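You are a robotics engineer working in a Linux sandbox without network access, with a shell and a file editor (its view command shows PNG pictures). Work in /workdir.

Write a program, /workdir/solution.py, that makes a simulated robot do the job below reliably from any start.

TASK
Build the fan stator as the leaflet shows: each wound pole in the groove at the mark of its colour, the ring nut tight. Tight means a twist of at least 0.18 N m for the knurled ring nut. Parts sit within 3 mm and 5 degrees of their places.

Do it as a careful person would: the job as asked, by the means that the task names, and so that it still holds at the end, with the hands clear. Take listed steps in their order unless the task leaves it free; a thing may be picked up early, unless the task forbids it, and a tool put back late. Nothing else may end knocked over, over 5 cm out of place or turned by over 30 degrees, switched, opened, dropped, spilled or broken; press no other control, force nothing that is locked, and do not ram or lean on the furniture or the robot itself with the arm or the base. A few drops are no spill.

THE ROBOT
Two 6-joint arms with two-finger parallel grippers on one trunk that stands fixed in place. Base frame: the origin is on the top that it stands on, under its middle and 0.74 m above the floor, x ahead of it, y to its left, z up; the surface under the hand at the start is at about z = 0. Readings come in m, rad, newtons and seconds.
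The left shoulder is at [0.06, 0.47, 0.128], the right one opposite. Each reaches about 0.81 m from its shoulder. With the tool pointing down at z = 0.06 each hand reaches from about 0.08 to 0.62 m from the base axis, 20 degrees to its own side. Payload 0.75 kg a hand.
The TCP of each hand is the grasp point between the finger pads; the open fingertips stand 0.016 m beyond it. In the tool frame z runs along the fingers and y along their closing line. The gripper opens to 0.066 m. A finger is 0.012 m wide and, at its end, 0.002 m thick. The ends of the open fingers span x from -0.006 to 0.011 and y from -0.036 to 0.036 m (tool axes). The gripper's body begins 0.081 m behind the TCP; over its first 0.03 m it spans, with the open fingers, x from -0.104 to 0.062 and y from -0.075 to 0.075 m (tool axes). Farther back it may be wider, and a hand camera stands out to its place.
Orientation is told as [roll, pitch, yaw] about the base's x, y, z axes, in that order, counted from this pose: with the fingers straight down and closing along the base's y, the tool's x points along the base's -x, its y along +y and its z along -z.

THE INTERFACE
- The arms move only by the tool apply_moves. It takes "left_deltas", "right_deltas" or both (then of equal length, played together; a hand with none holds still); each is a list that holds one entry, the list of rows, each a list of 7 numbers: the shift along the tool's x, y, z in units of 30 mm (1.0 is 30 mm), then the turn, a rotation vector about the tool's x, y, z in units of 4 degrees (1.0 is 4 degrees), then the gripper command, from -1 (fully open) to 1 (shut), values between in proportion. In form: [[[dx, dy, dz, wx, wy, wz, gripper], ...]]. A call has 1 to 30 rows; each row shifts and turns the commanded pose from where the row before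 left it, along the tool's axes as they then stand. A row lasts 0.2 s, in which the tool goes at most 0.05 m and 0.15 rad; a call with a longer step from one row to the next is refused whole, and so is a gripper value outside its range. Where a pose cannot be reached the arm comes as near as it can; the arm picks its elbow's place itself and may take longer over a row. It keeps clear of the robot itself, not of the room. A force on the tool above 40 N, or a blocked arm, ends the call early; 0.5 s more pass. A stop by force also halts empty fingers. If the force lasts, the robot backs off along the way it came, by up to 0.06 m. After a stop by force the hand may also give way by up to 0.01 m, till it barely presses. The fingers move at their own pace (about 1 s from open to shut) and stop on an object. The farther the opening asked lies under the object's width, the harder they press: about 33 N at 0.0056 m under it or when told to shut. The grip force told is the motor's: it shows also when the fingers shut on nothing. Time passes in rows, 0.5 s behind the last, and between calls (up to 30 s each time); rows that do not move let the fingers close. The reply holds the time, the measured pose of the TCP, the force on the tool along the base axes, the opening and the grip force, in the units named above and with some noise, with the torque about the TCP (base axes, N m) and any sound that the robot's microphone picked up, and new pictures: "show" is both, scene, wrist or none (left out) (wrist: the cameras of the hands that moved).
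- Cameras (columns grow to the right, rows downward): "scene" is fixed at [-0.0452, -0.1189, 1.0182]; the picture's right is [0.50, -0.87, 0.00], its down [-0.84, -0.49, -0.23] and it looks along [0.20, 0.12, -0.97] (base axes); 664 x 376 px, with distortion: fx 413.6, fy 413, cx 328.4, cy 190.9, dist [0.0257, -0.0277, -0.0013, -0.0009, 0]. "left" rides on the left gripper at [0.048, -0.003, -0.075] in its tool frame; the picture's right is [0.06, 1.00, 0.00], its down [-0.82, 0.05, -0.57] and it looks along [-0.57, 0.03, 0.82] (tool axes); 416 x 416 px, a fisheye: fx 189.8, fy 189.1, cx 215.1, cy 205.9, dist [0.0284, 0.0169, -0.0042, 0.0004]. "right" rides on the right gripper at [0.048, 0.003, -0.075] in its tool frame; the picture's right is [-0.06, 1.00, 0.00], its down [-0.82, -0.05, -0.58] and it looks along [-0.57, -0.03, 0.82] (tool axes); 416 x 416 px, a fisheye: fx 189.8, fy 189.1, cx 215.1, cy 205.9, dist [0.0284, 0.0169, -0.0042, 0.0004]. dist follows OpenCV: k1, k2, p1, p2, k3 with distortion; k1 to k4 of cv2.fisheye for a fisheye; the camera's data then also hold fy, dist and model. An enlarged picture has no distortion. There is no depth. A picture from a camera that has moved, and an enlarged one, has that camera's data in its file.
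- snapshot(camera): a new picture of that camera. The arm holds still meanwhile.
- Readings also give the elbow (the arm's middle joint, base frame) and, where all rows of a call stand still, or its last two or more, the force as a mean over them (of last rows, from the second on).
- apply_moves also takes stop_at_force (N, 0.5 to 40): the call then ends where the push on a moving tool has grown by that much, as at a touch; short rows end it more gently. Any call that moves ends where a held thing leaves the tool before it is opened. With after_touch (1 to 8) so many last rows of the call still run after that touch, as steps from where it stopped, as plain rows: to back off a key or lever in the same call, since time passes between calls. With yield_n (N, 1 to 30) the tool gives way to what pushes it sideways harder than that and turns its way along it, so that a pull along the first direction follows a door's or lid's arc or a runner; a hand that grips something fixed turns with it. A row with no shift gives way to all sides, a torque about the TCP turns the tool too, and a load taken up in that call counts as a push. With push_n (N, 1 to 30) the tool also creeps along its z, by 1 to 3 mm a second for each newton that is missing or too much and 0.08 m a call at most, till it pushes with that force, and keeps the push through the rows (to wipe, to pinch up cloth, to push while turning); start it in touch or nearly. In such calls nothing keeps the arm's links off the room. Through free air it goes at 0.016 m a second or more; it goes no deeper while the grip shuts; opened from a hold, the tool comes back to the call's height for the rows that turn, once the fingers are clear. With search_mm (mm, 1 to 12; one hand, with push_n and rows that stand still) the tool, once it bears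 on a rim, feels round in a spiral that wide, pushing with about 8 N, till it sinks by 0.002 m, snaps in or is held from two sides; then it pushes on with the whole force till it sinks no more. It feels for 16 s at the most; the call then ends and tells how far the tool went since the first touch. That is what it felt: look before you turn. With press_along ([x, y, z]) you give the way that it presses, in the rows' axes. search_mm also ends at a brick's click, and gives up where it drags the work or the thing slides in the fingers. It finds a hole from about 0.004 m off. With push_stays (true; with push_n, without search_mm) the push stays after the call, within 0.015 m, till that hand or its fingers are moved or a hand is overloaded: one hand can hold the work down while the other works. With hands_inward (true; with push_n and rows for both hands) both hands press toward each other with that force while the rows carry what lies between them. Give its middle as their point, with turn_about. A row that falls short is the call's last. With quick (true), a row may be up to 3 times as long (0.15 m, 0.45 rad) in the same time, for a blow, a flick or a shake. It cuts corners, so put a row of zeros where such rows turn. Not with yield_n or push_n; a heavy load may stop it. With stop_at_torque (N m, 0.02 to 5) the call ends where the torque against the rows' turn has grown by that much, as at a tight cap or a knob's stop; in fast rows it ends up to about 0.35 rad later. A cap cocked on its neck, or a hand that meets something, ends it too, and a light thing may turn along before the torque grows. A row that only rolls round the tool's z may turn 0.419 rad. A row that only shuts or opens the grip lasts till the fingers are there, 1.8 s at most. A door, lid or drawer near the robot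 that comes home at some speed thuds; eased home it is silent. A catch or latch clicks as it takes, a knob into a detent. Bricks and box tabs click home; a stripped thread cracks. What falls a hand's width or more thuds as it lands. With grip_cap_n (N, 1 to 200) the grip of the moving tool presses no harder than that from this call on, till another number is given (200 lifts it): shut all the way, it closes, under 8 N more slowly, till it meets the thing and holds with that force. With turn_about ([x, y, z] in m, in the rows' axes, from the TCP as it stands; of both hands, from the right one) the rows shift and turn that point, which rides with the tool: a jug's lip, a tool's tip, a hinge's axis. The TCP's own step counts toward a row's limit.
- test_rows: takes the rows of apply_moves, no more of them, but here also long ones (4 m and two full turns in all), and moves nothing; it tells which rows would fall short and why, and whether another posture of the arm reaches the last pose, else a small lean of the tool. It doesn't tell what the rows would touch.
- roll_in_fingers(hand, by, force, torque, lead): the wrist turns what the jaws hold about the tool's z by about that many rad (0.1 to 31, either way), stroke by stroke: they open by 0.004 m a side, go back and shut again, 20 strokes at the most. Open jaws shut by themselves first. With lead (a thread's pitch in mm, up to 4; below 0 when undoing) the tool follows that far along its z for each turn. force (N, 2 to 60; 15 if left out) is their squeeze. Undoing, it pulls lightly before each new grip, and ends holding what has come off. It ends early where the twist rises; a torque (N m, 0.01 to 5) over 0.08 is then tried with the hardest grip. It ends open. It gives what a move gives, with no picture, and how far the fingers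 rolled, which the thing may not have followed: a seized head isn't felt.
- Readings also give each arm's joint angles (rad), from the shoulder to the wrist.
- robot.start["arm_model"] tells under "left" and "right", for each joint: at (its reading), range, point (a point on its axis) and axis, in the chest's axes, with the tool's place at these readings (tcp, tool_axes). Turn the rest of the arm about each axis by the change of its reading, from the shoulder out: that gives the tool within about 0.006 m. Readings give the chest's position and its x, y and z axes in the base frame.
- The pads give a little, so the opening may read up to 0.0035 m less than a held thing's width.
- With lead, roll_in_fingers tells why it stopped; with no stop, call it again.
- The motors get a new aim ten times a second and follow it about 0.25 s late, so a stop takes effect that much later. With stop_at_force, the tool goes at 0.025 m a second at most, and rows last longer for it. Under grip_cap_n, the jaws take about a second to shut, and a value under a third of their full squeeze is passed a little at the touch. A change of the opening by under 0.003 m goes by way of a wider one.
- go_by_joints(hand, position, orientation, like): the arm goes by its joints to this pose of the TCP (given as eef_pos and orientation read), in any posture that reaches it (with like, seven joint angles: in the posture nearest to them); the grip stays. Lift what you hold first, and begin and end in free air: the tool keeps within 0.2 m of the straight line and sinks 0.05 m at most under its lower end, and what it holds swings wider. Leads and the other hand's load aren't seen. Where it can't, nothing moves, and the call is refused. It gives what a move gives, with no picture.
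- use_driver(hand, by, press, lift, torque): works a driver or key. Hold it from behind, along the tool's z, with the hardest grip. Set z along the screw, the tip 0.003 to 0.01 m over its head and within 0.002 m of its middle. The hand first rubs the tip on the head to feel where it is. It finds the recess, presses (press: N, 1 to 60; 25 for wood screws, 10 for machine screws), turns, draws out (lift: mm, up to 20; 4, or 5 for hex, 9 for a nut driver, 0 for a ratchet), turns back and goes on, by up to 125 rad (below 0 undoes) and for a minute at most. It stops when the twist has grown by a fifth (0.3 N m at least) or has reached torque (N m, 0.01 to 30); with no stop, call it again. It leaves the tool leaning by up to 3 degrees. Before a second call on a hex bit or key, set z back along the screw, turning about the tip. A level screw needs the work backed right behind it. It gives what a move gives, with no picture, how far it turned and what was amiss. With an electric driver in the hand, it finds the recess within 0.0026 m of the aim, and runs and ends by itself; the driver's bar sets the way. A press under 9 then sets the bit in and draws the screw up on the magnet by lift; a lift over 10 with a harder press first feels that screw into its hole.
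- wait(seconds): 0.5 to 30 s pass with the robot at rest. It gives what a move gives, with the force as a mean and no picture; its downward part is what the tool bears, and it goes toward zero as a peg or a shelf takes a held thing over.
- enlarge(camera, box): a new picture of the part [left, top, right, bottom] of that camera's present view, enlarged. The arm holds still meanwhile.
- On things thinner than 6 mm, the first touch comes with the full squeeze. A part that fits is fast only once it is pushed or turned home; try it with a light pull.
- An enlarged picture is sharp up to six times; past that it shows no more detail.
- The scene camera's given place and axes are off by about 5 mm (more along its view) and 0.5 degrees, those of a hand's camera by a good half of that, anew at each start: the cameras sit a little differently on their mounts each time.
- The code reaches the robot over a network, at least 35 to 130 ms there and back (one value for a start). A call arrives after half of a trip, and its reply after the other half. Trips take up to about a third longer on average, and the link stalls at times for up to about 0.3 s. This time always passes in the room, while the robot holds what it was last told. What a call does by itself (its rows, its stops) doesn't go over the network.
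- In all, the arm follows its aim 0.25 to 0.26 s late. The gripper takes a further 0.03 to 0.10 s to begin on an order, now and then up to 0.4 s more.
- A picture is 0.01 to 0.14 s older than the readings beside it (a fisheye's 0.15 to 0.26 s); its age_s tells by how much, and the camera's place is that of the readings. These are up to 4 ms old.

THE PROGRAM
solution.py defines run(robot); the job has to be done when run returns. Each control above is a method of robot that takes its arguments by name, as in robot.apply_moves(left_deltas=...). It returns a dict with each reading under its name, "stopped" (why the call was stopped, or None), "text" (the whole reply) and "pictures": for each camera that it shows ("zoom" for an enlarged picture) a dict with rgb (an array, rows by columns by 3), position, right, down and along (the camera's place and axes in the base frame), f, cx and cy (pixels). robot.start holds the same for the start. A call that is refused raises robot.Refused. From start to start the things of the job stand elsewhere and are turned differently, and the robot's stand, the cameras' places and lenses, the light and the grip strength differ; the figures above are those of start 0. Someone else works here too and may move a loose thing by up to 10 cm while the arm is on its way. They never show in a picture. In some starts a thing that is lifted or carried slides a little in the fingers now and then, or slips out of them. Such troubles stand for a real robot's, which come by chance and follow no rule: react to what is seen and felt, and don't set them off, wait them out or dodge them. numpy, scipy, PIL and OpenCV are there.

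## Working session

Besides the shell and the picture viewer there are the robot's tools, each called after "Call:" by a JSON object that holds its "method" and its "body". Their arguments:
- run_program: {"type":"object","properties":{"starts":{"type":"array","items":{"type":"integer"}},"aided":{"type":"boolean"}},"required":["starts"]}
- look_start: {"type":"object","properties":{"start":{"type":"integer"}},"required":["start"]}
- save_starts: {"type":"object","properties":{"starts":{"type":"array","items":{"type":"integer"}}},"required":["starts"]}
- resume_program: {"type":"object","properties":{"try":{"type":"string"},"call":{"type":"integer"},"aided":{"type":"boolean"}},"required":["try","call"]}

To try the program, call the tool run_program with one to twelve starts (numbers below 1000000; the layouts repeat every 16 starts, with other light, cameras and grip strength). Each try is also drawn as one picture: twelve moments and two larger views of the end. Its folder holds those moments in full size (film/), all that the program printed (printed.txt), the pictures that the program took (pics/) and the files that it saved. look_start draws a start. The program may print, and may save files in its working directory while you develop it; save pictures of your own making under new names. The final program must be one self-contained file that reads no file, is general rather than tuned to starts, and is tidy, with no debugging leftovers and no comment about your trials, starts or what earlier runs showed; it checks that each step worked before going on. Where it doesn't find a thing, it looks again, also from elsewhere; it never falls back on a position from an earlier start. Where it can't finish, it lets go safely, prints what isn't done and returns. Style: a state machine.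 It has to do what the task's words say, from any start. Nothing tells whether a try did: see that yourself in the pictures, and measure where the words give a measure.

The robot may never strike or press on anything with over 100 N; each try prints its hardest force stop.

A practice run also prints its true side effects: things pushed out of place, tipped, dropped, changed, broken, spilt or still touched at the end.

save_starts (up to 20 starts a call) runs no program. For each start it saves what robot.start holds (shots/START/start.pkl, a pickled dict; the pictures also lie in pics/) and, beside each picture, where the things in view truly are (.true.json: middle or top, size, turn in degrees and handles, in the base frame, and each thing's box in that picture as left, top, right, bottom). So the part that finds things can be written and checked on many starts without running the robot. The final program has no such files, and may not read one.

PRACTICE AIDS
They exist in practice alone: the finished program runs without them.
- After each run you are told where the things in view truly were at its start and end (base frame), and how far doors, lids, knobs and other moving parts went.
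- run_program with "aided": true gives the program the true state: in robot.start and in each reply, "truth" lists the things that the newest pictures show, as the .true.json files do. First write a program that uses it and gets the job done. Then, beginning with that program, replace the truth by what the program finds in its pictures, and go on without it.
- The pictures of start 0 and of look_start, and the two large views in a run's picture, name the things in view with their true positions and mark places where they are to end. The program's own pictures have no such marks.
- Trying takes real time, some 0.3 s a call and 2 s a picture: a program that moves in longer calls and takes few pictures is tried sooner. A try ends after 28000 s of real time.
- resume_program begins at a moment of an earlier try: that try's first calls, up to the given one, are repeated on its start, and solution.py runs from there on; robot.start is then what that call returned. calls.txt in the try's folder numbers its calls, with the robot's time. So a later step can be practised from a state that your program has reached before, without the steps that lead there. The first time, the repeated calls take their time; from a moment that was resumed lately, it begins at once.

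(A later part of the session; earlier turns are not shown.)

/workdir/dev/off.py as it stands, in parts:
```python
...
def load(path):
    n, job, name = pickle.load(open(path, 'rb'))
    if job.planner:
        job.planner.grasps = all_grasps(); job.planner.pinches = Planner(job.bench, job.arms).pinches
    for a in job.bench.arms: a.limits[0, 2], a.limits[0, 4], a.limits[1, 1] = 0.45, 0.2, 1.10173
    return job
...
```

```bash
cd /workdir; python - <<'E'
import json,glob,numpy as np
for s in (13,14):
    d=json.load(open(f'shots/{s}/pics/000_scene.true.json'))
    th=d if isinstance(d,list) else d.get('things',d)
    print(s)
    for t in th:
        t={k:v for k,v in t.items() if k not in('box','handles')}
        p=[v for k,v in t.items() if isinstance(v,list) and len(v)==3][0]
        print('  ',list(t.values()), 'R=%.3f'%np.hypot(p[0]-.06,p[1]+.47), 'L=%.3f'%np.hypot(p[0]-.06,p[1]-.47))
print(t.keys())
E
```

```text
13
   ['red wound pole', [0.345, 0.172, 0.031], [0.038, 0.034, 0.045], -105.0, 0, [0.008, 0.053]] R=0.702 L=0.412
   ['yellow wound pole', [0.195, 0.26, 0.031], [0.038, 0.034, 0.045], -30.0, 0, [0.008, 0.053]] R=0.742 L=0.250
   ['blue wound pole', [0.271, -0.336, 0.031], [0.038, 0.034, 0.045], -6.0, 0, [0.008, 0.053]] R=0.250 L=0.833
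   ['red wound pole', [0.176, 0.079, 0.012], [0.038, 0.034, 0.045], -65.0, 90, [-0.01, 0.034]] R=0.561 L=0.408
   ['yellow wound pole', [0.1, -0.325, 0.023], [0.038, 0.034, 0.045], -131.0, 0, [0.0, 0.045]] R=0.150 L=0.796
   ['blue wound pole', [0.3, 0.315, 0.023], [0.038, 0.034, 0.045], 124.0, 0, [0.0, 0.045]] R=0.821 L=0.286
   ['red wound pole', [0.201, -0.231, 0.031], [0.038, 0.034, 0.045], 54.0, 0, [0.008, 0.053]] R=0.277 L=0.715
   ['yellow wound pole', [0.344, 0.102, 0.031], [0.038, 0.034, 0.045], -84.0, 0, [0.008, 0.053]] R=0.639 L=0.465
   ['blue wound pole', [0.121, 0.141, 0.023], [0.038, 0.034, 0.045], -129.0, 0, [0.0, 0.045]] R=0.614 L=0.335
   ['connection ring', [0.327, -0.243, 0.013], [0.054, 0.054, 0.01], -19.0, 0, [0.008, 0.018]] R=0.350 L=0.761
   ['knurled ring nut', [0.355, -0.396, 0.012], [0.028, 0.028, 0.013], 92.0, 27, [0.0, 0.025]] R=0.304 L=0.915
   ['pole board', [0.288, 0.179, 0.004], [0.2, 0.17, 0.008], -83.0, 0, [0.0, 0.008]] R=0.688 L=0.370
   ['ring board', [0.28, -0.298, 0.004], [0.2, 0.17, 0.008], -84.0, 0, [0.0, 0.008]] R=0.279 L=0.799
   ['varnish tin', [0.64, 0.47, 0.06], [0.1, 0.1, 0.12], -78.0, 0, [0.0, 0.12]] R=1.105 L=0.580
   ['grease tin', [0.66, -0.56, 0.03], [0.072, 0.072, 0.06], -78.0, 0, [0.0, 0.06]] R=0.607 L=1.192
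   ['flux tin', [0.59, -0.64, 0.018], [0.056, 0.056, 0.035], -78.0, 0, [0.0, 0.035]] R=0.557 L=1.230
14
   ['red wound pole', [0.242, 0.151, 0.031], [0.038, 0.034, 0.045], -75.0, 0, [0.008, 0.053]] R=0.647 L=0.367
   ['yellow wound pole', [0.081, 0.319, 0.023], [0.038, 0.034, 0.045], -37.0, 0, [0.0, 0.045]] R=0.789 L=0.152
   ['blue wound pole', [0.086, -0.277, 0.019], [0.038, 0.034, 0.045], 87.0, 90, [-0.001, 0.039]] R=0.195 L=0.747
   ['red wound pole', [0.158, 0.107, 0.031], [0.038, 0.034, 0.045], -140.0, 0, [0.008, 0.053]] R=0.585 L=0.376
   ['yellow wound pole', [0.196, -0.3, 0.031], [0.038, 0.034, 0.045], 98.0, 0, [0.008, 0.053]] R=0.218 L=0.782
   ['blue wound pole', [0.373, 0.318, 0.023], [0.038, 0.034, 0.045], -12.0, 0, [0.0, 0.045]] R=0.848 L=0.348
   ['red wound pole', [0.064, -0.167, 0.023], [0.038, 0.034, 0.045], 31.0, 0, [0.0, 0.045]] R=0.303 L=0.637
   ['yellow wound pole', [0.262, 0.067, 0.031], [0.038, 0.034, 0.045], 75.0, 0, [0.008, 0.053]] R=0.574 L=0.451
   ['blue wound pole', [0.03, 0.182, 0.023], [0.038, 0.034, 0.045], -118.0, 0, [0.0, 0.045]] R=0.653 L=0.290
   ['connection ring', [0.245, -0.229, 0.013], [0.054, 0.054, 0.01], -74.0, 0, [0.008, 0.018]] R=0.304 L=0.723
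   ['knurled ring nut', [0.257, -0.303, 0.015], [0.028, 0.028, 0.013], 82.0, 0, [0.008, 0.021]] R=0.258 L=0.798
   ['varnish tin', [0.59, 0.47, 0.06], [0.1, 0.1, 0.12], -78.0, 0, [0.0, 0.12]] R=1.079 L=0.530
   ['ring board', [0.22, -0.275, 0.004], [0.2, 0.17, 0.008], -90.0, 0, [0.0, 0.008]] R=0.252 L=0.762
   ['pole board', [0.239, 0.155, 0.004], [0.2, 0.17, 0.008], -99.0, 0, [0.0, 0.008]] R=0.650 L=0.362
dict_keys(['name', 'centre', 'size', 'yaw', 'tilt', 'foot_top_z'])
```

```bash
cd /workdir; cat src/e_arm.py
```

```text
# ---------------------------------------------------------------- one arm: geometry, motion and camera

UPPER_ARM, FOREARM, HAND = np.array([0.0595, 0.0, 0.3]), 0.3, 0.1997
JOINTS = [0, 1, 3, 4, 5, 6]
WIDEST, FINGERTIPS = 66 * MM, np.array([3.3, 0, 16.3]) * MM
DRAW_BACK, HOVER, LIFT = 25 * MM, 40 * MM, 60 * MM
# By how many rad weight (for each metre of reach) and friction keep each joint off its command.
SAG, FRICTION = np.array([0, 0.042, 0.022, 0, 0, 0]), np.array([0.003, 0.016, 0.009, 0.003, 0.005, 0.003])


class Halted(Exception):
    """An arm could not go where it was sent."""


def spin(axis, angles):
    cross = np.cross(np.eye(3), axis)
    angles = np.asarray(angles)[..., None, None]
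    return np.eye(3) + np.sin(angles) * cross + (1 - np.cos(angles)) * (cross @ cross)


class Arm(Eye):
    """Joint angles here are the readings plus measured offsets; the tool's frame lies between the fingertips."""

    def __init__(self, robot, side):
        super().__init__(robot, side)
        model = robot.start["arm_model"][side]
        self.outward = 1 if side == "left" else -1
        self.shoulder = np.add(model["point"][1], robot.start["chest position"])
        self.signs = np.where([1, 0, 0, 1, 0, 1], -self.outward, 1.0)
        self.limits = np.array(model["range"])[JOINTS].T + [[0.12], [-0.12]]
        self.limits[0, [2, 4]] = 0.45, 0.2
        self.offsets, self.bias, self.tips = np.zeros(6), np.zeros(6), FINGERTIPS
        self.opening_asked, self.load = WIDEST, None
        self.read(robot.start)
        self.command = self.reading.copy()
        self.mount = self.mount_given = inverse(self.tcp(self.joints)) @ self.place

    def links(self, joints):
        """Axes of upper arm and forearm, and the TCP's frame, for one or many postures."""
        q = np.moveaxis(np.asarray(joints) * self.signs, -1, 0)
        upper = spin(Z, q[0]) @ spin(Y, q[1])
        fore = upper @ spin(Y, q[2])
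        tcp = np.zeros(q.shape[1:] + (4, 4))
        tcp[..., :3, :3], tcp[..., 3, 3] = fore @ spin(Z, q[3]) @ spin(Y, q[4]) @ spin(Z, q[5]), 1
        tcp[..., :3, 3] = self.shoulder + upper @ UPPER_ARM + fore[..., 2] * FOREARM + tcp[..., :3, 2] * HAND
        return upper, fore, tcp

    def tcp(self, joints):
        return self.links(joints)[2]

    def forward(self, joints):
        return self.tcp(joints) @ shift(self.tips)

    def solve_tcp(self, tcp):
        """Joint angles, elbow up, for one or many frames of the TCP; not a number where out of reach."""
        x, y, z = np.moveaxis(tcp[..., :3, 3] - tcp[..., :3, 2] * HAND - self.shoulder, -1, 0)
        length, crook = norm(UPPER_ARM), np.arctan2(UPPER_ARM[0], UPPER_ARM[2])
        cosine = (x * x + y * y + z * z - length ** 2 - FOREARM ** 2) / (2 * length * FOREARM)
        bend = np.arccos(np.where(np.abs(cosine) < 1, cosine, np.nan))
        waist = np.arctan2(y, x)
        lean = np.arctan2(np.hypot(x, y), z) - np.arctan2(FOREARM * np.sin(bend), length + FOREARM * np.cos(bend))
        wrist = spin(Y, -lean - bend) @ spin(Z, -waist) @ tcp[..., :3, :3]
        return self.signs * np.stack([waist, lean - crook, bend + crook, np.arctan2(wrist[..., 1, 2], wrist[..., 0, 2]),
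                                      np.arccos(np.clip(wrist[..., 2, 2], -1, 1)),
                                      np.arctan2(wrist[..., 2, 1], -wrist[..., 2, 0])], -1)

    def solve(self, tool):
        return self.solve_tcp(tool @ shift(-self.tips))

    def allows(self, joints, spare=0.0):
        return ((joints > self.limits[0] + spare) & (joints < self.limits[1] - spare)).all(-1)

    def stages(self, tool):
        """The tool's frames at a grasp, drawn back from it, hovering over it, and with the part lifted.

        Near the arm's foot the raised tool leans, so that the wrist moves out and the elbow doesn't swing back.
        """
        back = tool @ shift(-DRAW_BACK * Z)
        frames = np.stack([tool, back, shift(HOVER * Z) @ back, shift(LIFT * Z) @ tool], -3)
        wrist = (tool[..., :3, 3] - (HAND + self.tips[2]) * tool[..., :3, 2] - self.shoulder) * (1, 1, 0)
        lean = np.cross(Z, unit(wrist)) * np.clip((0.26 - norm(wrist)) / HAND, 0, 0.4)[..., None]
        leaning = Rotation.from_rotvec(lean).as_matrix() if lean.size else np.eye(3)
        frames[..., 2:, :3, :3] = (leaning @ tool[..., :3, :3])[..., None, :, :]
        return frames

    @property
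    def joints(self):
        return self.reading + self.offsets

    @property
    def tool(self):
        return self.forward(self.joints)

    @property
    def rolled(self):
        return self.joints[5] * self.signs[5]

    @property
    def camera(self):
        return self.tcp(self.joints) @ self.mount

    def screens(self):
        return [(fingers(self.opening + 0.5 * MM, whole=True), inverse(self.camera) @ self.tool)]

    def read(self, reply):
        side = self.name
        rotation = Rotation.from_euler("xyz", reply[side + "_orientation"]).as_matrix() @ TOOL_DOWN
        told = np.array(reply[side + "_joint angles"])[JOINTS]
        finer = wrapped(self.solve_tcp(pose(rotation, reply[side + "_eef_pos"])) - told)
        self.reading = told + finer if np.abs(finer).max() < 0.02 else told
        self.opening, self.torque = reply[side + "_opening"], np.array(reply[side + "_wrist_torque"])
        if self.load:
            self.load.frame = self.tool @ self.load.hold

    def play(self, rows, **options):
        """Plays rows of six numbers; returns why the arm stopped early, or None."""
        grip = np.clip(1 - 2 * self.opening_asked / WIDEST, -1, 1)
        rows = np.c_[rows, np.full(len(rows), grip)].round(9).tolist()
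        reply = self.robot.apply_moves(**{self.name + "_deltas": [rows]}, **options)
        self.read(reply)
        return reply["stopped"] or ("out of reach" if "out of reach" in reply["text"] else None)

    def send(self, commands):
        """Goes through commanded joint angles, with rows put in wherever a step is longer than a row may be."""
        ends = np.vstack([self.command, commands])
        frames = self.tcp(ends)
        steps = np.array([difference(b, a) for a, b in zip(frames, frames[1:])])
        counts = np.maximum(norm(steps[:, :3]) / 0.046, norm(steps[:, 3:]) / 0.14).astype(int) + 1
        ends = np.vstack([ends[:1]] + [np.linspace(a, b, n + 1)[1:] for a, b, n in zip(ends, ends[1:], counts)])
        frames = self.tcp(ends)
        steps = [inverse(a) @ b for a, b in zip(frames, frames[1:])]
        rows = [np.r_[s[:3, 3] / 0.03, turn_vector(s[:3, :3]) / (4 * DEG)] for s in steps]
        for first in range(0, len(rows), 30):
            stopped = self.play(rows[first:first + 30])
            self.command = ends[1:][first:first + 30][-1]
            if stopped or np.abs(self.reading - self.command).max() > 0.15:
                self.synchronise()
                raise Halted(stopped or "the arm fell short")

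    def synchronise(self):
        """Stays in place and makes the commanded pose known exactly."""
        self.command = self.reading - self.lag(self.joints, 0)
        tcp = self.tcp(self.command)
        with contextlib.suppress(self.robot.Refused):
            self.read(self.robot.go_by_joints(
                hand=self.name, position=tcp[:3, 3].tolist(), like=np.insert(self.command, 2, 0).tolist(),
                orientation=Rotation.from_matrix(tcp[:3, :3] @ TOOL_DOWN).as_euler("xyz").tolist()))

    def timed(self, path, stride):
        """Rows along a path of postures, at most stride (m) each, that start and end gently.

        The farther the arm is stretched, the slower its shoulder may turn, or else it trails and the hand dips.
        """
        fine = np.vstack([np.linspace(a, b, 12, endpoint=False) for a, b in zip(path, path[1:])] + [path[-1]])
        frames = self.tcp(fine)
        turns = np.arccos(np.clip((np.einsum("nij,nij->n", frames[1:, :3, :3], frames[:-1, :3, :3]) - 1) / 2, -1, 1))
        steps, reach = np.abs(np.diff(fine, axis=0)), norm((frames[1:, :3, 3] - self.shoulder)[:, :2])
        cost = np.max([norm(np.diff(frames[:, :3, 3], axis=0)) / stride, turns / min(0.135, 5 * stride),
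                       steps.max(1) / 0.16, steps[:, 1] * reach ** 2 / (0.55 * stride)], axis=0)
        done = np.r_[0, np.cumsum(cost + 1e-9)]
        count = int(done[-1]) + 2
        speeds = np.minimum(np.minimum(np.arange(count), np.arange(count)[::-1]) + 0.5, 1)
        marks = np.cumsum(speeds) / speeds.sum() * done[-1]
        return np.stack([np.interp(marks, done, column) for column in fine.T], -1)

    def lag(self, joints, directions):
        """By how much weight and friction leave each joint off its command after a move in these directions."""
        reach = norm((self.tcp(joints)[:3, 3] - self.shoulder)[:2])
        return SAG * (reach + 0.05) - FRICTION * directions + self.bias

    def follow(self, path, stride=0.045, free=True):
        """Goes through the postures with commands that lead each joint by its friction; learns in free air."""
        wanted = self.timed(np.vstack([self.joints, path]), stride)
        lag, anchor, directions = self.reading - self.command, self.joints, np.zeros(6)
        commands = []
        for joints in wanted:
            moving = np.abs(joints - anchor) > 0.002
            directions = np.where(moving, np.sign(joints - anchor), directions)
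            anchor = np.where(moving, joints, anchor)
            commands.append(joints - self.offsets - np.where(directions, self.lag(joints, directions), lag))
        self.send(commands + commands[-1:] * (2 if stride > 0.02 else 1))
        if free:
            self.bias += np.where(directions, 0.3 * np.clip(self.joints - wanted[-1], -0.01, 0.01), 0)

    def glide(self, goal, stride=0.012, free=True):
        """Takes the tool along the straight line to a frame."""
        start = self.tool
        step = difference(goal, start)
        shares = np.linspace(0, 1, int(norm(step[:3]) / 0.01 + norm(step[3:]) / 0.1) + 2)[1:]
        path = self.solve(np.array([nudged(start, step * share) for share in shares]))
        if not self.allows(path, -0.1).all():
            raise Halted("out of reach")
        self.follow(path, stride, free)

    def land(self, goal, tolerance=1.5 * MM):
        """Comes to a nearby frame with a small run-up of every joint, so that friction acts alike each time."""
        joints, directions = self.solve(goal), np.array([1, 1, -1, 1, 1, 1])
        if not self.allows(joints, -0.1):
            raise Halted("out of reach")
        for _ in range(3):
            if norm(self.tool[:3, 3] - goal[:3, 3]) < tolerance and np.abs(self.joints - joints).max() < 0.03:
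                return
            final = joints - self.offsets - self.lag(joints, directions)
            self.send([final - directions * (2 * FRICTION + 0.01) * share for share in (1, 1, 0.6, 0.35, 0.2, 0.1, 0.05, 0)])
            self.bias += 0.7 * np.clip(self.joints - joints, -0.015, 0.015)

    def close_in(self, goal):
        """Comes to a frame close to things, and puts right what friction has left over."""
        for tolerance in (0.8 * MM, 1.6 * MM, 2.5 * MM):
            if norm(self.tool[:3, 3] - goal[:3, 3]) > tolerance:
                self.glide(goal, 0.005, free=False)

    def sweep(self, path):
        """Lowers the forearm onto a path that leads in from full stretch, and follows it; a trial above shows the friction."""
        raised = path - (0, 0, 0.11, 0, 0, 0)
        self.follow(raised[:-2], 0.008, free=False)
        lag = self.reading - self.command
        self.send(self.timed([self.joints, raised[0]], 0.012) - self.offsets)
        self.send(self.timed([raised[0], *path], 0.008) - self.offsets - lag)

    def rise_to(self, height):
        """Raises the tool straight up, if it is lower, and leans it where the arm's reach ends."""
        start, toward = self.tool, np.cross(Z, unit((self.shoulder - self.tool[:3, 3]) * (1, 1, 0)))
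        if height > start[2, 3]:
            goals = [nudged(start, np.r_[0, 0, height - start[2, 3], toward * lean * DEG]) for lean in (0, 10, -10, 20, -20, 30)]
            self.glide(next((goal for goal in goals if self.allows(self.solve(goal), -0.1)), start), 0.007, free=False)

    def grip(self, opening, **options):
        self.opening_asked = opening
        self.play([np.zeros(6)], **options)

    def take(self, part, hold):
        self.load, part.hold, part.seat = part, hold, None

    def let_go(self, opening):
        if self.load:
            self.load.hold = self.load = None
        if self.opening_asked != opening:
            self.grip(opening)

    def press(self, force, rows=6, **options):
        """Pushes straight down with this force."""
        self.play([np.zeros(6)] * rows, push_n=force, press_along=(-self.tool[2, :3]).tolist(), **options)
        self.synchronise()

    def roll(self, angle, stride, rest=0, **options):
        """Turns the last joint alone, clockwise as seen from behind; returns why it stopped early, or None."""
        count = int(abs(angle) / stride) + 1
        for first in range(0, count, 30 - rest):
            rows = min(30 - rest, count - first)
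            stopped = self.play([np.r_[np.zeros(5), angle / count / (4 * DEG)]] * rows + [np.zeros(6)] * rest, **options)
            self.command = self.command + np.r_[np.zeros(5), angle * rows / count * self.signs[5]]
            if stopped or "push_n" in options:
                self.synchronise()
            if stopped:
                return stopped
        return None

    def sightlines(self, point, distance, leans):
        """Tool frames all round, leaning by these degrees about x and y, from which the camera looks at the point."""
        sight = self.mount[:3, :3] @ (0, -np.sin(15 * DEG), np.cos(15 * DEG))
        focus = shift(self.tips - self.mount[:3, 3] - distance * sight)
        return np.array([tool_down(yaw * DEG, point) @ pose(turn(np.r_[lean, 0] * DEG)) @ focus
                         for yaw in range(0, 360, 20) for lean in leans])

    def find_fingertips(self):
        """Measures where the open fingertips are; returns whether they showed clearly."""
        view = self.close_up(self.tool[:3, 3], 45 * MM)
        fit = Fit(view, fingers(self.opening, 0.5))
        frame = fit.refine(fit.slide(inverse(self.camera) @ self.tool, 6 * MM), (12, 8, 6, 4, 3, 2), (0.01, 0.003))
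        tips = (self.mount @ frame)[:3, 3]
        if fit.quality < 0.4 or norm(tips - self.tips) > 10 * MM:
            return False
        self.tips = tips
        return True
```

```bash
cd /workdir; cat src/g_bench.py; sed -n 95,187p src/b_shapes.py
```

```text
# ---------------------------------------------------------------- what is on the bench, and what a hand may not touch

BOARD_TOP = 8 * MM
BOARD, PLATE = slab(-100, 100, 85, -20, 8), slab(-70, 70, 70, -20, 12)
# The leaflet's frame lies in the middle of its foot; it leans back along x.
LEAFLET = Shape([([(x, y, z) for x, z in ((-2, 0), (195, 0), (108, 268), (125, 268)) for y in (-212, 212)], NOTHING)], 1e4)
MAST = Shape([(prism(circle(52, 12), -20, 62), NOTHING), (prism(circle(38, 12), 0, 104), NOTHING),
              (np.vstack([prism(circle(23, 12), 89, 90), prism(circle(23, 12), 499, 500) - 145 * X]), NOTHING)], 1e4)
PEDESTAL = Shape([(prism(circle(112, 8), -20, 22), NOTHING), (prism(circle(62, 12), 0, 150), NOTHING)], 1e4)
# The robot's own guard keeps the commanded hand out of this shape round the arm's foot.
GUARD = Shape([(prism([turn(Z * k * 90 * DEG)[:2, :2] @ (107, y) for k in range(4) for y in (-50, 50)], -20, 87), NOTHING),
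               (prism(circle(75, 12), 0, 135), NOTHING)], 1e4)
# The wall with its window sill, the machine on the right and the tins at the back, from the middle of the bench.
ROOM = Shape([(block(-900, 900, 100, 0, 1500) + 750 * Y, NOTHING), (block(-900, 150, 100, 433, 467) + 680 * Y, NOTHING),
              (block(-900, 50, 100, 0, 1500) - 830 * Y, NOTHING), (block(320, 900, 900, 0, 130), NOTHING)], 1e4)


def box_points(xs, ys, zs, spacing):
    """Points on the faces of a box, all in mm."""
    axes = [np.linspace(a, b, int((b - a) / spacing) + 2) for a, b in (xs, ys, zs)]
    points = np.array(list(itertools.product(*axes)))
    return points[((points == points.min(0)) | (points == points.max(0))).any(1)]


def finger_points():
    """Points round one finger, from its tip upward, in mm."""
    sections = np.array([(0, 5, 0, 1.5), (46, 23, 2, 20), (64, 31, 2, 22), (97, 23, 2, 23)], float)
    points = []
    for up in (0, 3, 7, 12, 18, 25, 33, 43, 54, 66, 80):
        half, inner, outer = (np.interp(up, sections[:, 0], column) for column in sections.T[1:])
        points += [(x, y, -up) for x in np.linspace(-half, half, 3 + int(half / 6)) for y in (inner, outer)]
    return np.array(points)


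FINGER_POINTS = finger_points() * MM
BODY_POINTS = np.vstack([box_points((-27, 25), (-77, 77), (-121, -95), 20), box_points((33, 62), (-13, 13), (-106, -88), 16),
                         box_points((-124, -48), (-36, 36), (-164, -114), 27),
                         box_points((-48, 48), (-48, 48), (-246, -156), 50)]) * MM
BODY_CORNERS = BODY_POINTS[ConvexHull(BODY_POINTS).vertices]
ELBOW_POINTS = np.vstack([box_points((-15, 75), (-53, 53), (200, 308), 60),
                          [(x, y, 317) for x in range(-15, 76, 18) for y in (-47, 47)]]) * MM


def hand_points(opening):
    """Points on a hand, in the tool's frame, and the room that each is to keep."""
    finger = FINGER_POINTS + Y * opening / 2
    points = np.vstack([finger, finger * (1, -1, 1), BODY_POINTS])
    return points, np.minimum(1.5 * MM - 0.06 * points[:, 2], 8 * MM)


def rod_gap(points, start, end, radius):
    along = end - start
    share = np.clip(((points - start) * along).sum(-1) / (along * along).sum(-1), 0, 1)
    return norm(points - start - share[..., None] * along) - radius


class Part:
    """A pole, the ring or the nut: its pose on the bench, in the hand (hold) and on the hub (seat)."""

    def __init__(self, kind, frame, seen_from):
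        self.kind, self.name, self.frame, self.seen_from = kind, NAMES[kind], frame, seen_from
        self.hold = self.seat = None

    @property
    def shape(self):
        return SHAPES[self.kind]

    @property
    def loose(self):
        return self.hold is None and self.seat is None

    @property
    def middle(self):
        return apply(self.frame, self.shape.centre)


class Bench:
    """The robot's map of the bench."""
    CELL = 4 * MM
    GRID = raster(330, CELL) + (0.25, 0, 4 * MM)

    def __init__(self, arms, hub):
        self.arms, self.hub, self.parts, self.boards = arms, hub, [], []
        self.plate = np.eye(4)
        self.centre_on_hub()
        self.green, self.pale, self.olive = np.zeros((3,) + self.GRID.shape[:2], np.float32)

    def centre_on_hub(self):
        """Takes the hub's place as the middle of the bench, with the leaflet close behind it till that is seen."""
        self.middle = self.hub[:3, 3].copy()
        self.leaflet = shift(self.middle + 0.115 * X)

    def move_hub(self, hub):
        self.hub = hub
        for part in self.parts:
            if part.seat is not None:
                part.frame = hub @ part.seat

    def filled(self):
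        """The numbers of the grooves that hold a pole."""
        seats = [part.seat for part in self.parts if part.shape is POLE and part.seat is not None]
        return tuple(sorted(round(np.arctan2(seat[1, 0], seat[0, 0]) / PITCH) % GROOVES for seat in seats))

    def paint(self, view):
        """Notes from a wide picture where the bench is green, where a board or paper lies, and where the hub's plate."""
        sight = self.GRID - view.frame[:3, 3]
        pixels = view.project(self.GRID)
        weight = np.float32((norm(sight) < 0.55) * view.inside(pixels, 12) * (unit(sight)[..., 2] / norm(sight)) ** 2)
        (warm, yellow), light = cv2.split(sample(view.chroma, pixels)), sample(view.rgb[..., 1], pixels)
        green = (warm < -0.04) & (np.abs(yellow - 0.045) < 0.05) & (light > 35)
        grey = ~green & (np.abs(warm) < 0.04) & (light > 0.6 * np.median(np.r_[light[green & (weight > 0)], 100]))
        self.green += weight * green
        self.pale += weight * (grey & (np.abs(yellow) < 0.04))
        self.olive += weight * (~green & (np.abs(warm) < 0.04) & (np.abs(yellow - 0.07) < 0.04))

    def rectangle(self, inside, outside, size, yaws, allowed):
        """The pose, and its score, at which a rectangle's rim best parts two kinds of cells."""
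        local = raster(2 * int(norm(size) / 2 / self.CELL) + 11, self.CELL)
        found = []
        for yaw in yaws:
            beyond = (np.abs(local @ turn(Z * yaw))[..., :2] - np.array(size) / 2).max(-1)
            score = 0
            for cells, side in ((inside, -1), (outside, 1)):
                rim = np.clip(side * beyond / self.CELL + 0.5, 0, 1) * (np.abs(beyond) < 18 * MM)
                score = score + cv2.filter2D(cells, -1, np.float32(rim / rim.sum() / 2), borderType=cv2.BORDER_CONSTANT)
            score = np.where(allowed, score, -1)
            found.append((score.max(), yaw, *self.GRID.reshape(-1, 3)[score.argmax(), :2]))
        score, yaw, x, y = max(found)
        return pose(turn(Z * yaw), (x, y, 0)), score

    def shares(self):
        """For each cell, from -1 to 1, how green it is and how pale."""
        seen = np.maximum(self.green + self.pale + self.olive, 1e-3)
        return (2 * self.green / seen - 1) * (seen > 1e-3), (self.pale - self.green) / seen

    def outline_leaflet(self):
        green, offset = self.shares()[0], self.GRID - self.middle
        ahead = (offset[..., 0] > 0.15) & (norm(offset) < 0.4)
        strip, score = self.rectangle(-green, green, (0.19, 0.42), np.arange(-24, 25, 1.5) * DEG, ahead)
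        if score > 0.3:
            self.leaflet = strip @ shift(-0.095 * X)

    def outline_flats(self):
        (green, pale), offset = self.shares(), self.GRID - self.hub[:3, 3]
        plate = self.rectangle(-green, green, (0.14, 0.14), np.arange(0, 90, 3) * DEG, norm(offset) < 7 * MM)[0]
        self.plate = pose(self.hub[:3, :3].T @ plate[:3, :3])
        behind = apply(inverse(self.leaflet), self.GRID)
        pale[(behind[..., 0] > 0) & (np.abs(behind[..., 1]) < 0.21 + behind[..., 0])] = 0
        self.boards = []
        for _ in range(2):
            board, fit = self.rectangle(pale, -pale, (0.2, 0.17), np.arange(0, 180, 2) * DEG, norm(offset) < 0.45)
            if fit > 0.45:
                self.boards.append(board)
                pale[norm(self.GRID - board[:3, 3]) < 0.13] = 0

    def flats(self):
        return [(PLATE, self.hub @ self.plate)] + [(BOARD, board) for board in self.boards]

    def obstacles(self, but=None):
        """Shapes with their poses, other than the flat things that parts lie on."""
        return ([(HUB, self.hub), (LEAFLET, self.leaflet), (ROOM, shift(self.middle)), (MAST, np.eye(4))]
                + [(PEDESTAL, shift(arm.shoulder * (1, 1, 0))) for arm in self.arms]
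                + [(part.shape, part.frame) for part in self.parts if part is not but and part.hold is None])

    def floor_gap(self, points):
        return np.min([points[..., 2]] + [shape.gap(apply(inverse(frame), points)) for shape, frame in self.flats()], 0)

    def gap(self, points, but=None):
        return np.min([shape.gap(apply(inverse(frame), points)) for shape, frame in self.obstacles(but)], 0)

    def clearance(self, arm, joints, opening, but=None, load=None, floor=0.0, alone=False):
        """For each posture, the room to spare round the arm and the load's points.

        The floor counts as raised by floor; alone leaves the other arm out, as if it were parked.
        The elbow strays far less from its path than the hand, so its room counts fourfold.
        """
        upper, fore, tcp = arm.links(joints)
        tool = tcp @ shift(arm.tips)
        local, room = hand_points(opening)
        count = len(local)
        if load is not None:
            local, room = np.vstack([local, load]), np.r_[room, np.full(len(load), 3 * MM)]
        hand = local @ tool[:, :3, :3].swapaxes(1, 2) + tool[:, None, :3, 3]
        elbow = arm.shoulder + (upper @ UPPER_ARM)[:, None]
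        outer = hand[:, (local[:, 2] < -0.07) & (local[:, 2] > -0.17)]
        own = np.minimum(rod_gap(outer, elbow, elbow + 0.22 * fore[:, None, :, 2], 0.022),
                         rod_gap(outer, arm.shoulder, elbow, 0.045))
        told = arm.forward(joints - arm.offsets)
        guarded = local[:count] @ told[:, :3, :3].swapaxes(1, 2) + (told[:, None, :3, 3] - arm.shoulder * (1, 1, 0))
        own = np.minimum(own.min(1), GUARD.gap(guarded).min(1) - 2 * MM)
        bracket = arm.shoulder + ELBOW_POINTS @ upper.swapaxes(1, 2)
        forearm = elbow + np.linspace(0.06, 0.26, 5)[:, None] * fore[:, None, :, 2]
        points = np.concatenate([hand, bracket, forearm], 1)
        room = np.r_[room, np.full(len(ELBOW_POINTS), 6 * MM), np.full(5, 0.022)]
        gaps = [self.gap(points, but), self.floor_gap(points - floor * Z)]
        for other in self.arms:
            if other is not arm and not alone:
                axes, _, end = other.links(other.joints)
                chain = other.shoulder, other.shoulder + axes @ UPPER_ARM, *apply(end, [-HAND * Z, -0.05 * Z])
                gaps += [rod_gap(points, a, b, radius) for a, b, radius in zip(chain, chain[1:], (0.07, 0.06, 0.13))]
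        worth = np.r_[np.ones(len(local)), np.full(len(ELBOW_POINTS), 4), np.ones(5)]
        return np.minimum(((np.min(gaps, 0) - room) * worth).min(1), own)

    def route(self, arm, goal, margin=0.012):
        """Postures that take the arm and its load clear of everything to the goal, by a low way if there is one; or None."""
        part = arm.load
        load = part and apply(part.hold, part.shape.corners[::4])
        opening = max(arm.opening, arm.opening_asked)

        def spare(joints):
            return self.clearance(arm, joints, opening, part, load, floor=0.045)

        def passable(a, b):
            joints = np.linspace(a, b, int(np.abs(b - a) @ (14, 14, 12, 7, 7, 4)) + 3)
            need = np.minimum(margin, np.minimum(*(end - 2 * MM + 5 * margin * np.abs(joints - q).max(1) for q, end in ends)))
            return all((spare(joints[k::3]) > need[k::3]).all() for k in (1, 2, 0))

        start = arm.joints
        ends = list(zip((start, goal), spare(np.array([start, goal]))))
        if passable(start, goal):
            return [goal]
        upward = np.array([0, -0.6, -0.4, 0, 0.5, 0])
        for size in (0.04, 0.08, 0.14, 0.22):
            way = [start + (goal - start) * share + size * upward for share in (0.08, 0.92)] + [goal]
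            if arm.allows(np.array(way[:2]), -0.06).all() and all(map(passable, [start] + way, way)):
                return way
        chance, reached = np.random.default_rng(0), [[start], [goal]]
        for size in np.linspace(0.1, 0.9, 60):
            via = start + (goal - start) * chance.uniform(-0.1, 1.1, 6) + size * (upward + chance.normal(0, 0.5, 6))
            if not arm.allows(via) or spare(via[None])[0] < margin:
                continue
            for side in (0, 1):
                if passable(reached[side][0], via):
                    for far in reached[1 - side][:5]:
                        if passable(via, far):
                            way = [far, via, goal] if side else [via, far, goal]
                            return [q for q in way[:2] if q is not start and q is not goal] + [goal]
                    reached[side].append(via)
        return self.route(arm, goal, 0.003) if margin > 0.003 else None
    arc = [(radius * np.cos(a), radius * np.sin(a)) for a in np.linspace(0, np.pi / 2, 4)]
    return [(x, side * (half_width - radius + dy), z)
            for dy, dz in arc for side in (1, -1) for z in (top - radius + dz, bottom + radius - dz)]


# The hub's frame stands on the bench under the shaft; its x points at a red mark.
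GROOVES = 9
PITCH = 2 * np.pi / GROOVES
MARKS = (RED, YELLOW, BLUE)
PLATE_TOP, DISC_TOP, HUB_TOP, SHAFT_TOP = 12 * MM, 18 * MM, 43 * MM, 68 * MM
MARK_RADIUS = 64.25 * MM


def hub_solids():
    corner = np.tan(PITCH / 2)
    flank = np.array([(20.15, 4.97, 0), (26.0, 3.11, 0), (26.0, 26.0 * corner, 0)])
    tooth = np.vstack([flank, flank[:2] * (1, -1, 1) @ turn(Z * PITCH).T])[:, :2]
    turns = [turn(Z * PITCH * k).T for k in range(GROOVES)]
    core = [(np.array([20.15, 20.15 * corner, 0]) @ t)[:2] for t in turns]
    return ([(prism(circle(69.05, 48), 12, 18), CREAM), (prism(core, 18, 43), STEEL),
             (np.vstack([prism(circle(5.95, 16), 43, 67), prism(circle(5.03, 16), 43, 68)]), STEEL)]
            + [(prism(tooth, 18, 43) @ t, STEEL) for t in turns]
            + [(block(59.7, 68.8, 7, 17.9, 18.1) @ t, MARKS[k % 3]) for k, t in enumerate(turns)])


# A pole's frame is that of the hub turned to its groove and raised to the disc: x runs from dovetail to shoe.
def pole_solids():
    return [(prism(mirrored([(20.5, 4.5), (26.6, 2.5)]), 4.85, 24.9), STEEL),
            (block(26.6, 29.15, 5, 4.85, 24.9), STEEL),
            (block(29.15, 31.55, 8.9, 0, 29.7, 0.5), PLASTIC),
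            (winding(31.55, 8, 2, 28, 2.5) + winding(52.2, 12.4, 2, 28, 2.5), COPPER),
            (block(52.2, 54.45, 13.9, 0, 29.7, 0.5), PLASTIC),
            (block(40.7, 54.3, 5.9, 28, 45, 0.7), PLASTIC),
            (prism(mirrored([(54.45, 17), (56.2, 17), (58.0, 9), (58.7, 2)]), 4.85, 24.9), STEEL),
            *((prism(circle(1.35, 14), 44, 45.5) + (47.4, y, 0), TIN) for y in (-3, 3))]


DOVETAIL, TERMINAL = np.array([(23, 0, 5), (47.4, 0, 45)]) * MM


# The frames of ring and nut lie in the middle of their lower faces.
def ring_solids(*radii):
    bands = zip(radii, itertools.cycle([TRACK, BLACK]))
    return [(prism(circle(27), 0, 10), BLACK)] + [(prism(circle(radius), 5, 10.01 + 0.01 * layer), material)
                                                  for layer, (radius, material) in enumerate(bands)]


def nut_solids(*section):
    return [([radius * heading((k + side) * 18 * DEG) + z * Z for radius, z in section for side in (0, 1)], BRASS)
            for k in range(20)]


@functools.lru_cache(64)
def fingers(opening, spacing=1e4, whole=False):
    """The shape of both fingers, or only of their tapering ends, in a frame between their tips."""
    end = [(-5.1, 0, 0), (5.1, 0.3, 0), (-5.1, 1.5, 0), (5.1, 1.5, 0), (-20.7, 4.5, -46), (20.7, 4.5, -46),
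           (-16.1, 15.4, -46), (16.1, 15.4, -46)]
    root = [(x, y, -up) for up, half, outer in ((46, 22, 20), (64, 31, 22), (97, 23, 23))
            for x in (-half, half) for y in (4, outer)]
    return Shape([((np.array(corners) + Y * opening / 2 / MM) * (1, side, 1), BLACK)
                  for corners in [end, root][:1 + whole] for side in (1, -1)], spacing)


@functools.lru_cache(4)
def assembly(filled):
    """The hub with plain shapes of the poles in these grooves."""
    solids = hub_solids()
    for k in filled:
        pole = [(block(29.15, 31.55, 8.9, 0, 29.7), MARKS[k % 3]), (block(52.2, 54.45, 13.9, 0, 29.7), MARKS[k % 3]),
                (block(40.8, 54.2, 5.8, 28, 44.8), MARKS[k % 3])] + pole_solids()[:2] + pole_solids()[3:7:3]
        solids += [((np.array(corners) + Z * DISC_TOP / MM) @ turn(Z * PITCH * k).T, material) for corners, material in pole]
    return Shape(solids, 2.0 if filled else 1.5)


def turned_over(shape):
    """The motion that takes a round part onto itself with its faces swapped."""
    return pose(turn(X * np.pi), 2 * shape.centre)


def slab(near, far, half_width, bottom, top):
    return Shape([(block(near, far, half_width, bottom, top), NOTHING)], 1e4)


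HUB, POLE = assembly(()), Shape(pole_solids(), 0.7)
BOBBIN = Shape([(np.vstack([block(29.15, 31.55, 8.9, 0, 29.7), block(52.2, 54.45, 13.9, 0, 29.7)]), NOTHING)], 1e4)
HUB_CORE = Shape([(prism(circle(26.3, 18), 18, 42.5), STEEL), (prism(circle(5.9, 12), 42, 68), STEEL)], 1e4)
RING, MERGED_RING = Shape(ring_solids(25.2, 23.0, 21.7, 19.5, 18.2, 16.0), 4.0), Shape(ring_solids(25.2, 16.0), 4.0)
NUT = Shape(nut_solids((6.2, 1), (7.1, 0), (13.55, 0), (13.55, 13), (7.1, 13), (6.2, 12)), 2.0)
NUT_FACE = Shape(nut_solids((7.1, 12.95), (13.5, 12.95), (13.5, 13), (7.1, 13)), 2.0)
# A part goes by its telling colour.
SHAPES = {RED: POLE, YELLOW: POLE, BLUE: POLE, COPPER: RING, BRASS: NUT}
NAMES = {RED: "red pole", YELLOW: "yellow pole", BLUE: "blue pole", COPPER: "connection ring", BRASS: "ring nut"}
LEAFLET_STEPS = [RED] * 3 + [YELLOW] * 3 + [BLUE] * 3 + [COPPER, BRASS]
```

```bash
cd /workdir; cat dev/off.py; cat dev/res.sh; cat dev/rk.sh; sed -n 1,95p src/b_shapes.py | grep -n "def \|class \|self\.[a-z]* *[,=]" ; grep -n "POLE_RESTS" src/*.py | head -3; for s in 61 93 77 78 94 62; do echo == $s; ls runs/067_start$s/ck* | xargs -n1 basename | tr '\n' ' '; echo; done
```

```text
from lib import *
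import lib
def load(path):
    n, job, name = pickle.load(open(path, 'rb'))
    if job.planner:
        job.planner.grasps = all_grasps(); job.planner.pinches = Planner(job.bench, job.arms).pinches
    for a in job.bench.arms: a.limits[0, 2], a.limits[0, 4], a.limits[1, 1] = 0.45, 0.2, 1.10173
    return job
def why(bench, arm, q, opening=WIDEST, but=None, floor=0.):
    upper, fore, tcp = arm.links(q); tool = tcp @ shift(arm.tips); local, room = hand_points(opening); hand = apply(tool, local)
    elbow = arm.shoulder + upper @ UPPER_ARM
    pts = np.vstack([hand, arm.shoulder + ELBOW_POINTS @ upper.T, elbow + np.linspace(0.06, 0.26, 5)[:, None] * fore[:, 2]]); room = np.r_[room, np.full(len(ELBOW_POINTS), 6 * MM), np.full(5, .022)]
    names = {id(v): k for k, v in vars(lib).items() if isinstance(v, Shape)}
    out = [(names[id(s)], s.gap(apply(inverse(f), pts)) - room) for s, f in bench.obstacles(but)] + [('floor', bench.floor_gap(pts - floor * Z) - room)]
    out += [('ownfore', rod_gap(np.where((local[:,2:]>-.17),hand,9), elbow, elbow + .22 * fore[:, 2], .022)), ('ownupper', rod_gap(hand, arm.shoulder, elbow, .045))]
    out = sorted((round(g.min() * 1e3, 1), n, tuple((local[g.argmin()] * 1e3).round().astype(int).tolist()) if g.argmin() < len(local) else 'arm') for n, g in out)[:2]
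    return round(bench.clearance(arm, q[None], opening, but, floor=floor)[0] * 1e3, 1), [(float(a), b, c) for a, b, c in out]
import json
def pictures(run):
    """call number -> picture dict"""
    d='/workdir/runs/%s/'%run
    calls=[int(l.split()[0]) for l in open(d+'calls.txt') if l.split()[-1] in('enlarge','snapshot')]
    files=sorted(glob.glob(d+'pics/*.png'),key=lambda f:int(os.path.basename(f).split('_')[0]))
    files=[f for f in files if not os.path.basename(f).startswith('000_')]
    assert len(files)==len(calls),(len(files),len(calls))
    return dict(zip(calls,files))
def view_of(job, eye, f, opening=None):
    p=json.load(open(f[:-4]+'.json')); p['rgb']=cv2.imread(f)[:,:,::-1]
    if isinstance(eye,Arm):
        eye.reading=eye.solve_tcp(camera_frame(p)@inverse(eye.mount_given))
        if opening is not None: eye.opening=opening
    return View(p,eye.gains,eye.camera)
#!/bin/bash
# usage: res.sh 032_start6 393 'stop expr'
cat > /workdir/solution.py <<X
import sys; sys.path.insert(0, '/workdir/dev')
import drive
drive.DATA = False
def run(robot): drive.run(robot, resume='/workdir/runs/$1/ck$(printf %04d $2).pkl', stop=lambda job, state: ${3:-False})
X
#!/bin/bash
# rake digest of a run
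awk '/STROKE/{f=1} f' /workdir/runs/$1/log.txt | grep "STROKE\|PRINT\|PLAN (\|STATE survey\|tipR" | sed -E "s/\[[-0-9. ]{30,}\] \[[-0-9 ]{10,}\]//; s/ cpu.*//; s/'//g; s/ t[0-9]+\]/]/; s/  +/ /g" | awk '/tipR/{t=$0; next} {if(t){print t; t=""} print}' | cut -c1-${2:-170}
6:class Shape:
9:    def __init__(self, solids, spacing=0.8):
24:        self.normals, self.offsets = planes[:, :3].astype(np.float32), planes[:, 3] * MM
26:        self.materials = np.array([material for _, material in solids])
27:        self.solids = [np.asarray(corners, float) * MM for corners, _ in solids]
28:        self.corners = np.vstack(self.solids)
29:        self.centre = (self.corners.min(0) + self.corners.max(0)) / 2
30:        self.radius = norm(self.corners - self.centre).max()
31:        self.points, self.tangents, self.left, self.right = np.split(edges[:, :12], 4, axis=1)
32:        self.owners = edges[:, 12].astype(int)
34:    def cast(self, eye, directions):
47:    def gap(self, points):
56:    def material_of(self, solid):
59:    def outline(self, eye, wanted):
76:def prism(polygon, bottom, top):
80:def mirrored(half):
84:def circle(radius, count=32):
88:def block(near, far, half_width, bottom, top, bevel=0.0):
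94:def winding(x, half_width, bottom, top, radius):
src/d_finders.py:4:POLE_RESTS = unit(np.array([(0, 0, 1), (0.31, 0.95, 0), (0.31, -0.95, 0), (-1, 0, 0)]))
src/d_finders.py:39:        choices = [(np.where(up @ rest > np.cos(16 * DEG), best, -1e9).argmax(), rest) for rest in POLE_RESTS]
src/d_finders.py:89:            resting = (POLE_RESTS @ placed[2, :3]).max() > np.cos(6 * DEG)
== 61
ck0046.pkl ck0072.pkl ck0093.pkl ck0118.pkl ck0142.pkl ck0163.pkl ck0184.pkl ck0210.pkl ck0245.pkl ck0267.pkl ck0292.pkl ck0313.pkl ck0338.pkl ck0363.pkl ck0392.pkl ck0412.pkl ck0421.pkl ck0432.pkl ck0443.pkl ck0456.pkl ck0466.pkl ck0478.pkl ck0488.pkl ck0511.pkl ck0522.pkl ck0532.pkl ck0541.pkl ck0554.pkl ck0557.pkl ck0566.pkl ck0580.pkl ck0584.pkl 
== 93
ck0054.pkl ck0070.pkl ck0104.pkl ck0126.pkl ck0155.pkl ck0183.pkl ck0205.pkl ck0232.pkl ck0268.pkl ck0291.pkl ck0320.pkl ck0341.pkl ck0366.pkl ck0391.pkl ck0424.pkl ck0445.pkl ck0455.pkl ck0466.pkl ck0475.pkl ck0488.pkl ck0513.pkl ck0537.pkl ck0562.pkl ck0591.pkl ck0621.pkl ck0647.pkl ck0674.pkl ck0679.pkl 
== 77
ck0050.pkl ck0079.pkl ck0100.pkl ck0125.pkl ck0148.pkl ck0169.pkl ck0203.pkl ck0240.pkl ck0262.pkl ck0287.pkl ck0308.pkl ck0338.pkl ck0363.pkl ck0379.pkl ck0406.pkl ck0428.pkl ck0438.pkl ck0451.pkl ck0463.pkl ck0472.pkl ck0484.pkl ck0494.pkl ck0504.pkl ck0528.pkl ck0554.pkl ck0584.pkl ck0609.pkl ck0625.pkl ck0630.pkl ck0633.pkl ck0636.pkl 
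== 78
ck0048.pkl ck0079.pkl ck0109.pkl ck0136.pkl ck0164.pkl ck0186.pkl ck0211.pkl ck0232.pkl ck0241.pkl ck0252.pkl ck0263.pkl ck0274.pkl ck0285.pkl ck0296.pkl ck0307.pkl ck0316.pkl ck0326.pkl ck0338.pkl ck0349.pkl ck0362.pkl ck0390.pkl ck0393.pkl ck0396.pkl ck0399.pkl ck0402.pkl ck0405.pkl ck0408.pkl 
== 94
ck0048.pkl ck0076.pkl ck0102.pkl ck0134.pkl ck0140.pkl ck0161.pkl ck0181.pkl ck0218.pkl ck0234.pkl ck0249.pkl ck0276.pkl ck0297.pkl ck0322.pkl ck0343.pkl ck0353.pkl ck0364.pkl ck0375.pkl ck0386.pkl ck0395.pkl ck0407.pkl ck0411.pkl ck0414.pkl ck0417.pkl ck0420.pkl ck0423.pkl ck0426.pkl ck0429.pkl ck0432.pkl 
== 62
ck0062.pkl ck0092.pkl ck0121.pkl ck0148.pkl ck0181.pkl ck0202.pkl ck0272.pkl ck0293.pkl ck0302.pkl ck0313.pkl ck0324.pkl ck0335.pkl ck0346.pkl ck0357.pkl ck0363.pkl ck0374.pkl ck0385.pkl ck0396.pkl ck0407.pkl ck0418.pkl ck0429.pkl ck0440.pkl ck0460.pkl ck0471.pkl ck0482.pkl ck0495.pkl ck0517.pkl ck0548.pkl ck0551.pkl ck0554.pkl ck0576.pkl ck0607.pkl ck0628.pkl ck0653.pkl ck0663.pkl ck0674.pkl ck0685.pkl ck0696.pkl ck0707.pkl ck0718.pkl ck0729.pkl ck0740.pkl ck0751.pkl ck0762.pkl ck0773.pkl ck0784.pkl ck0796.pkl 
```

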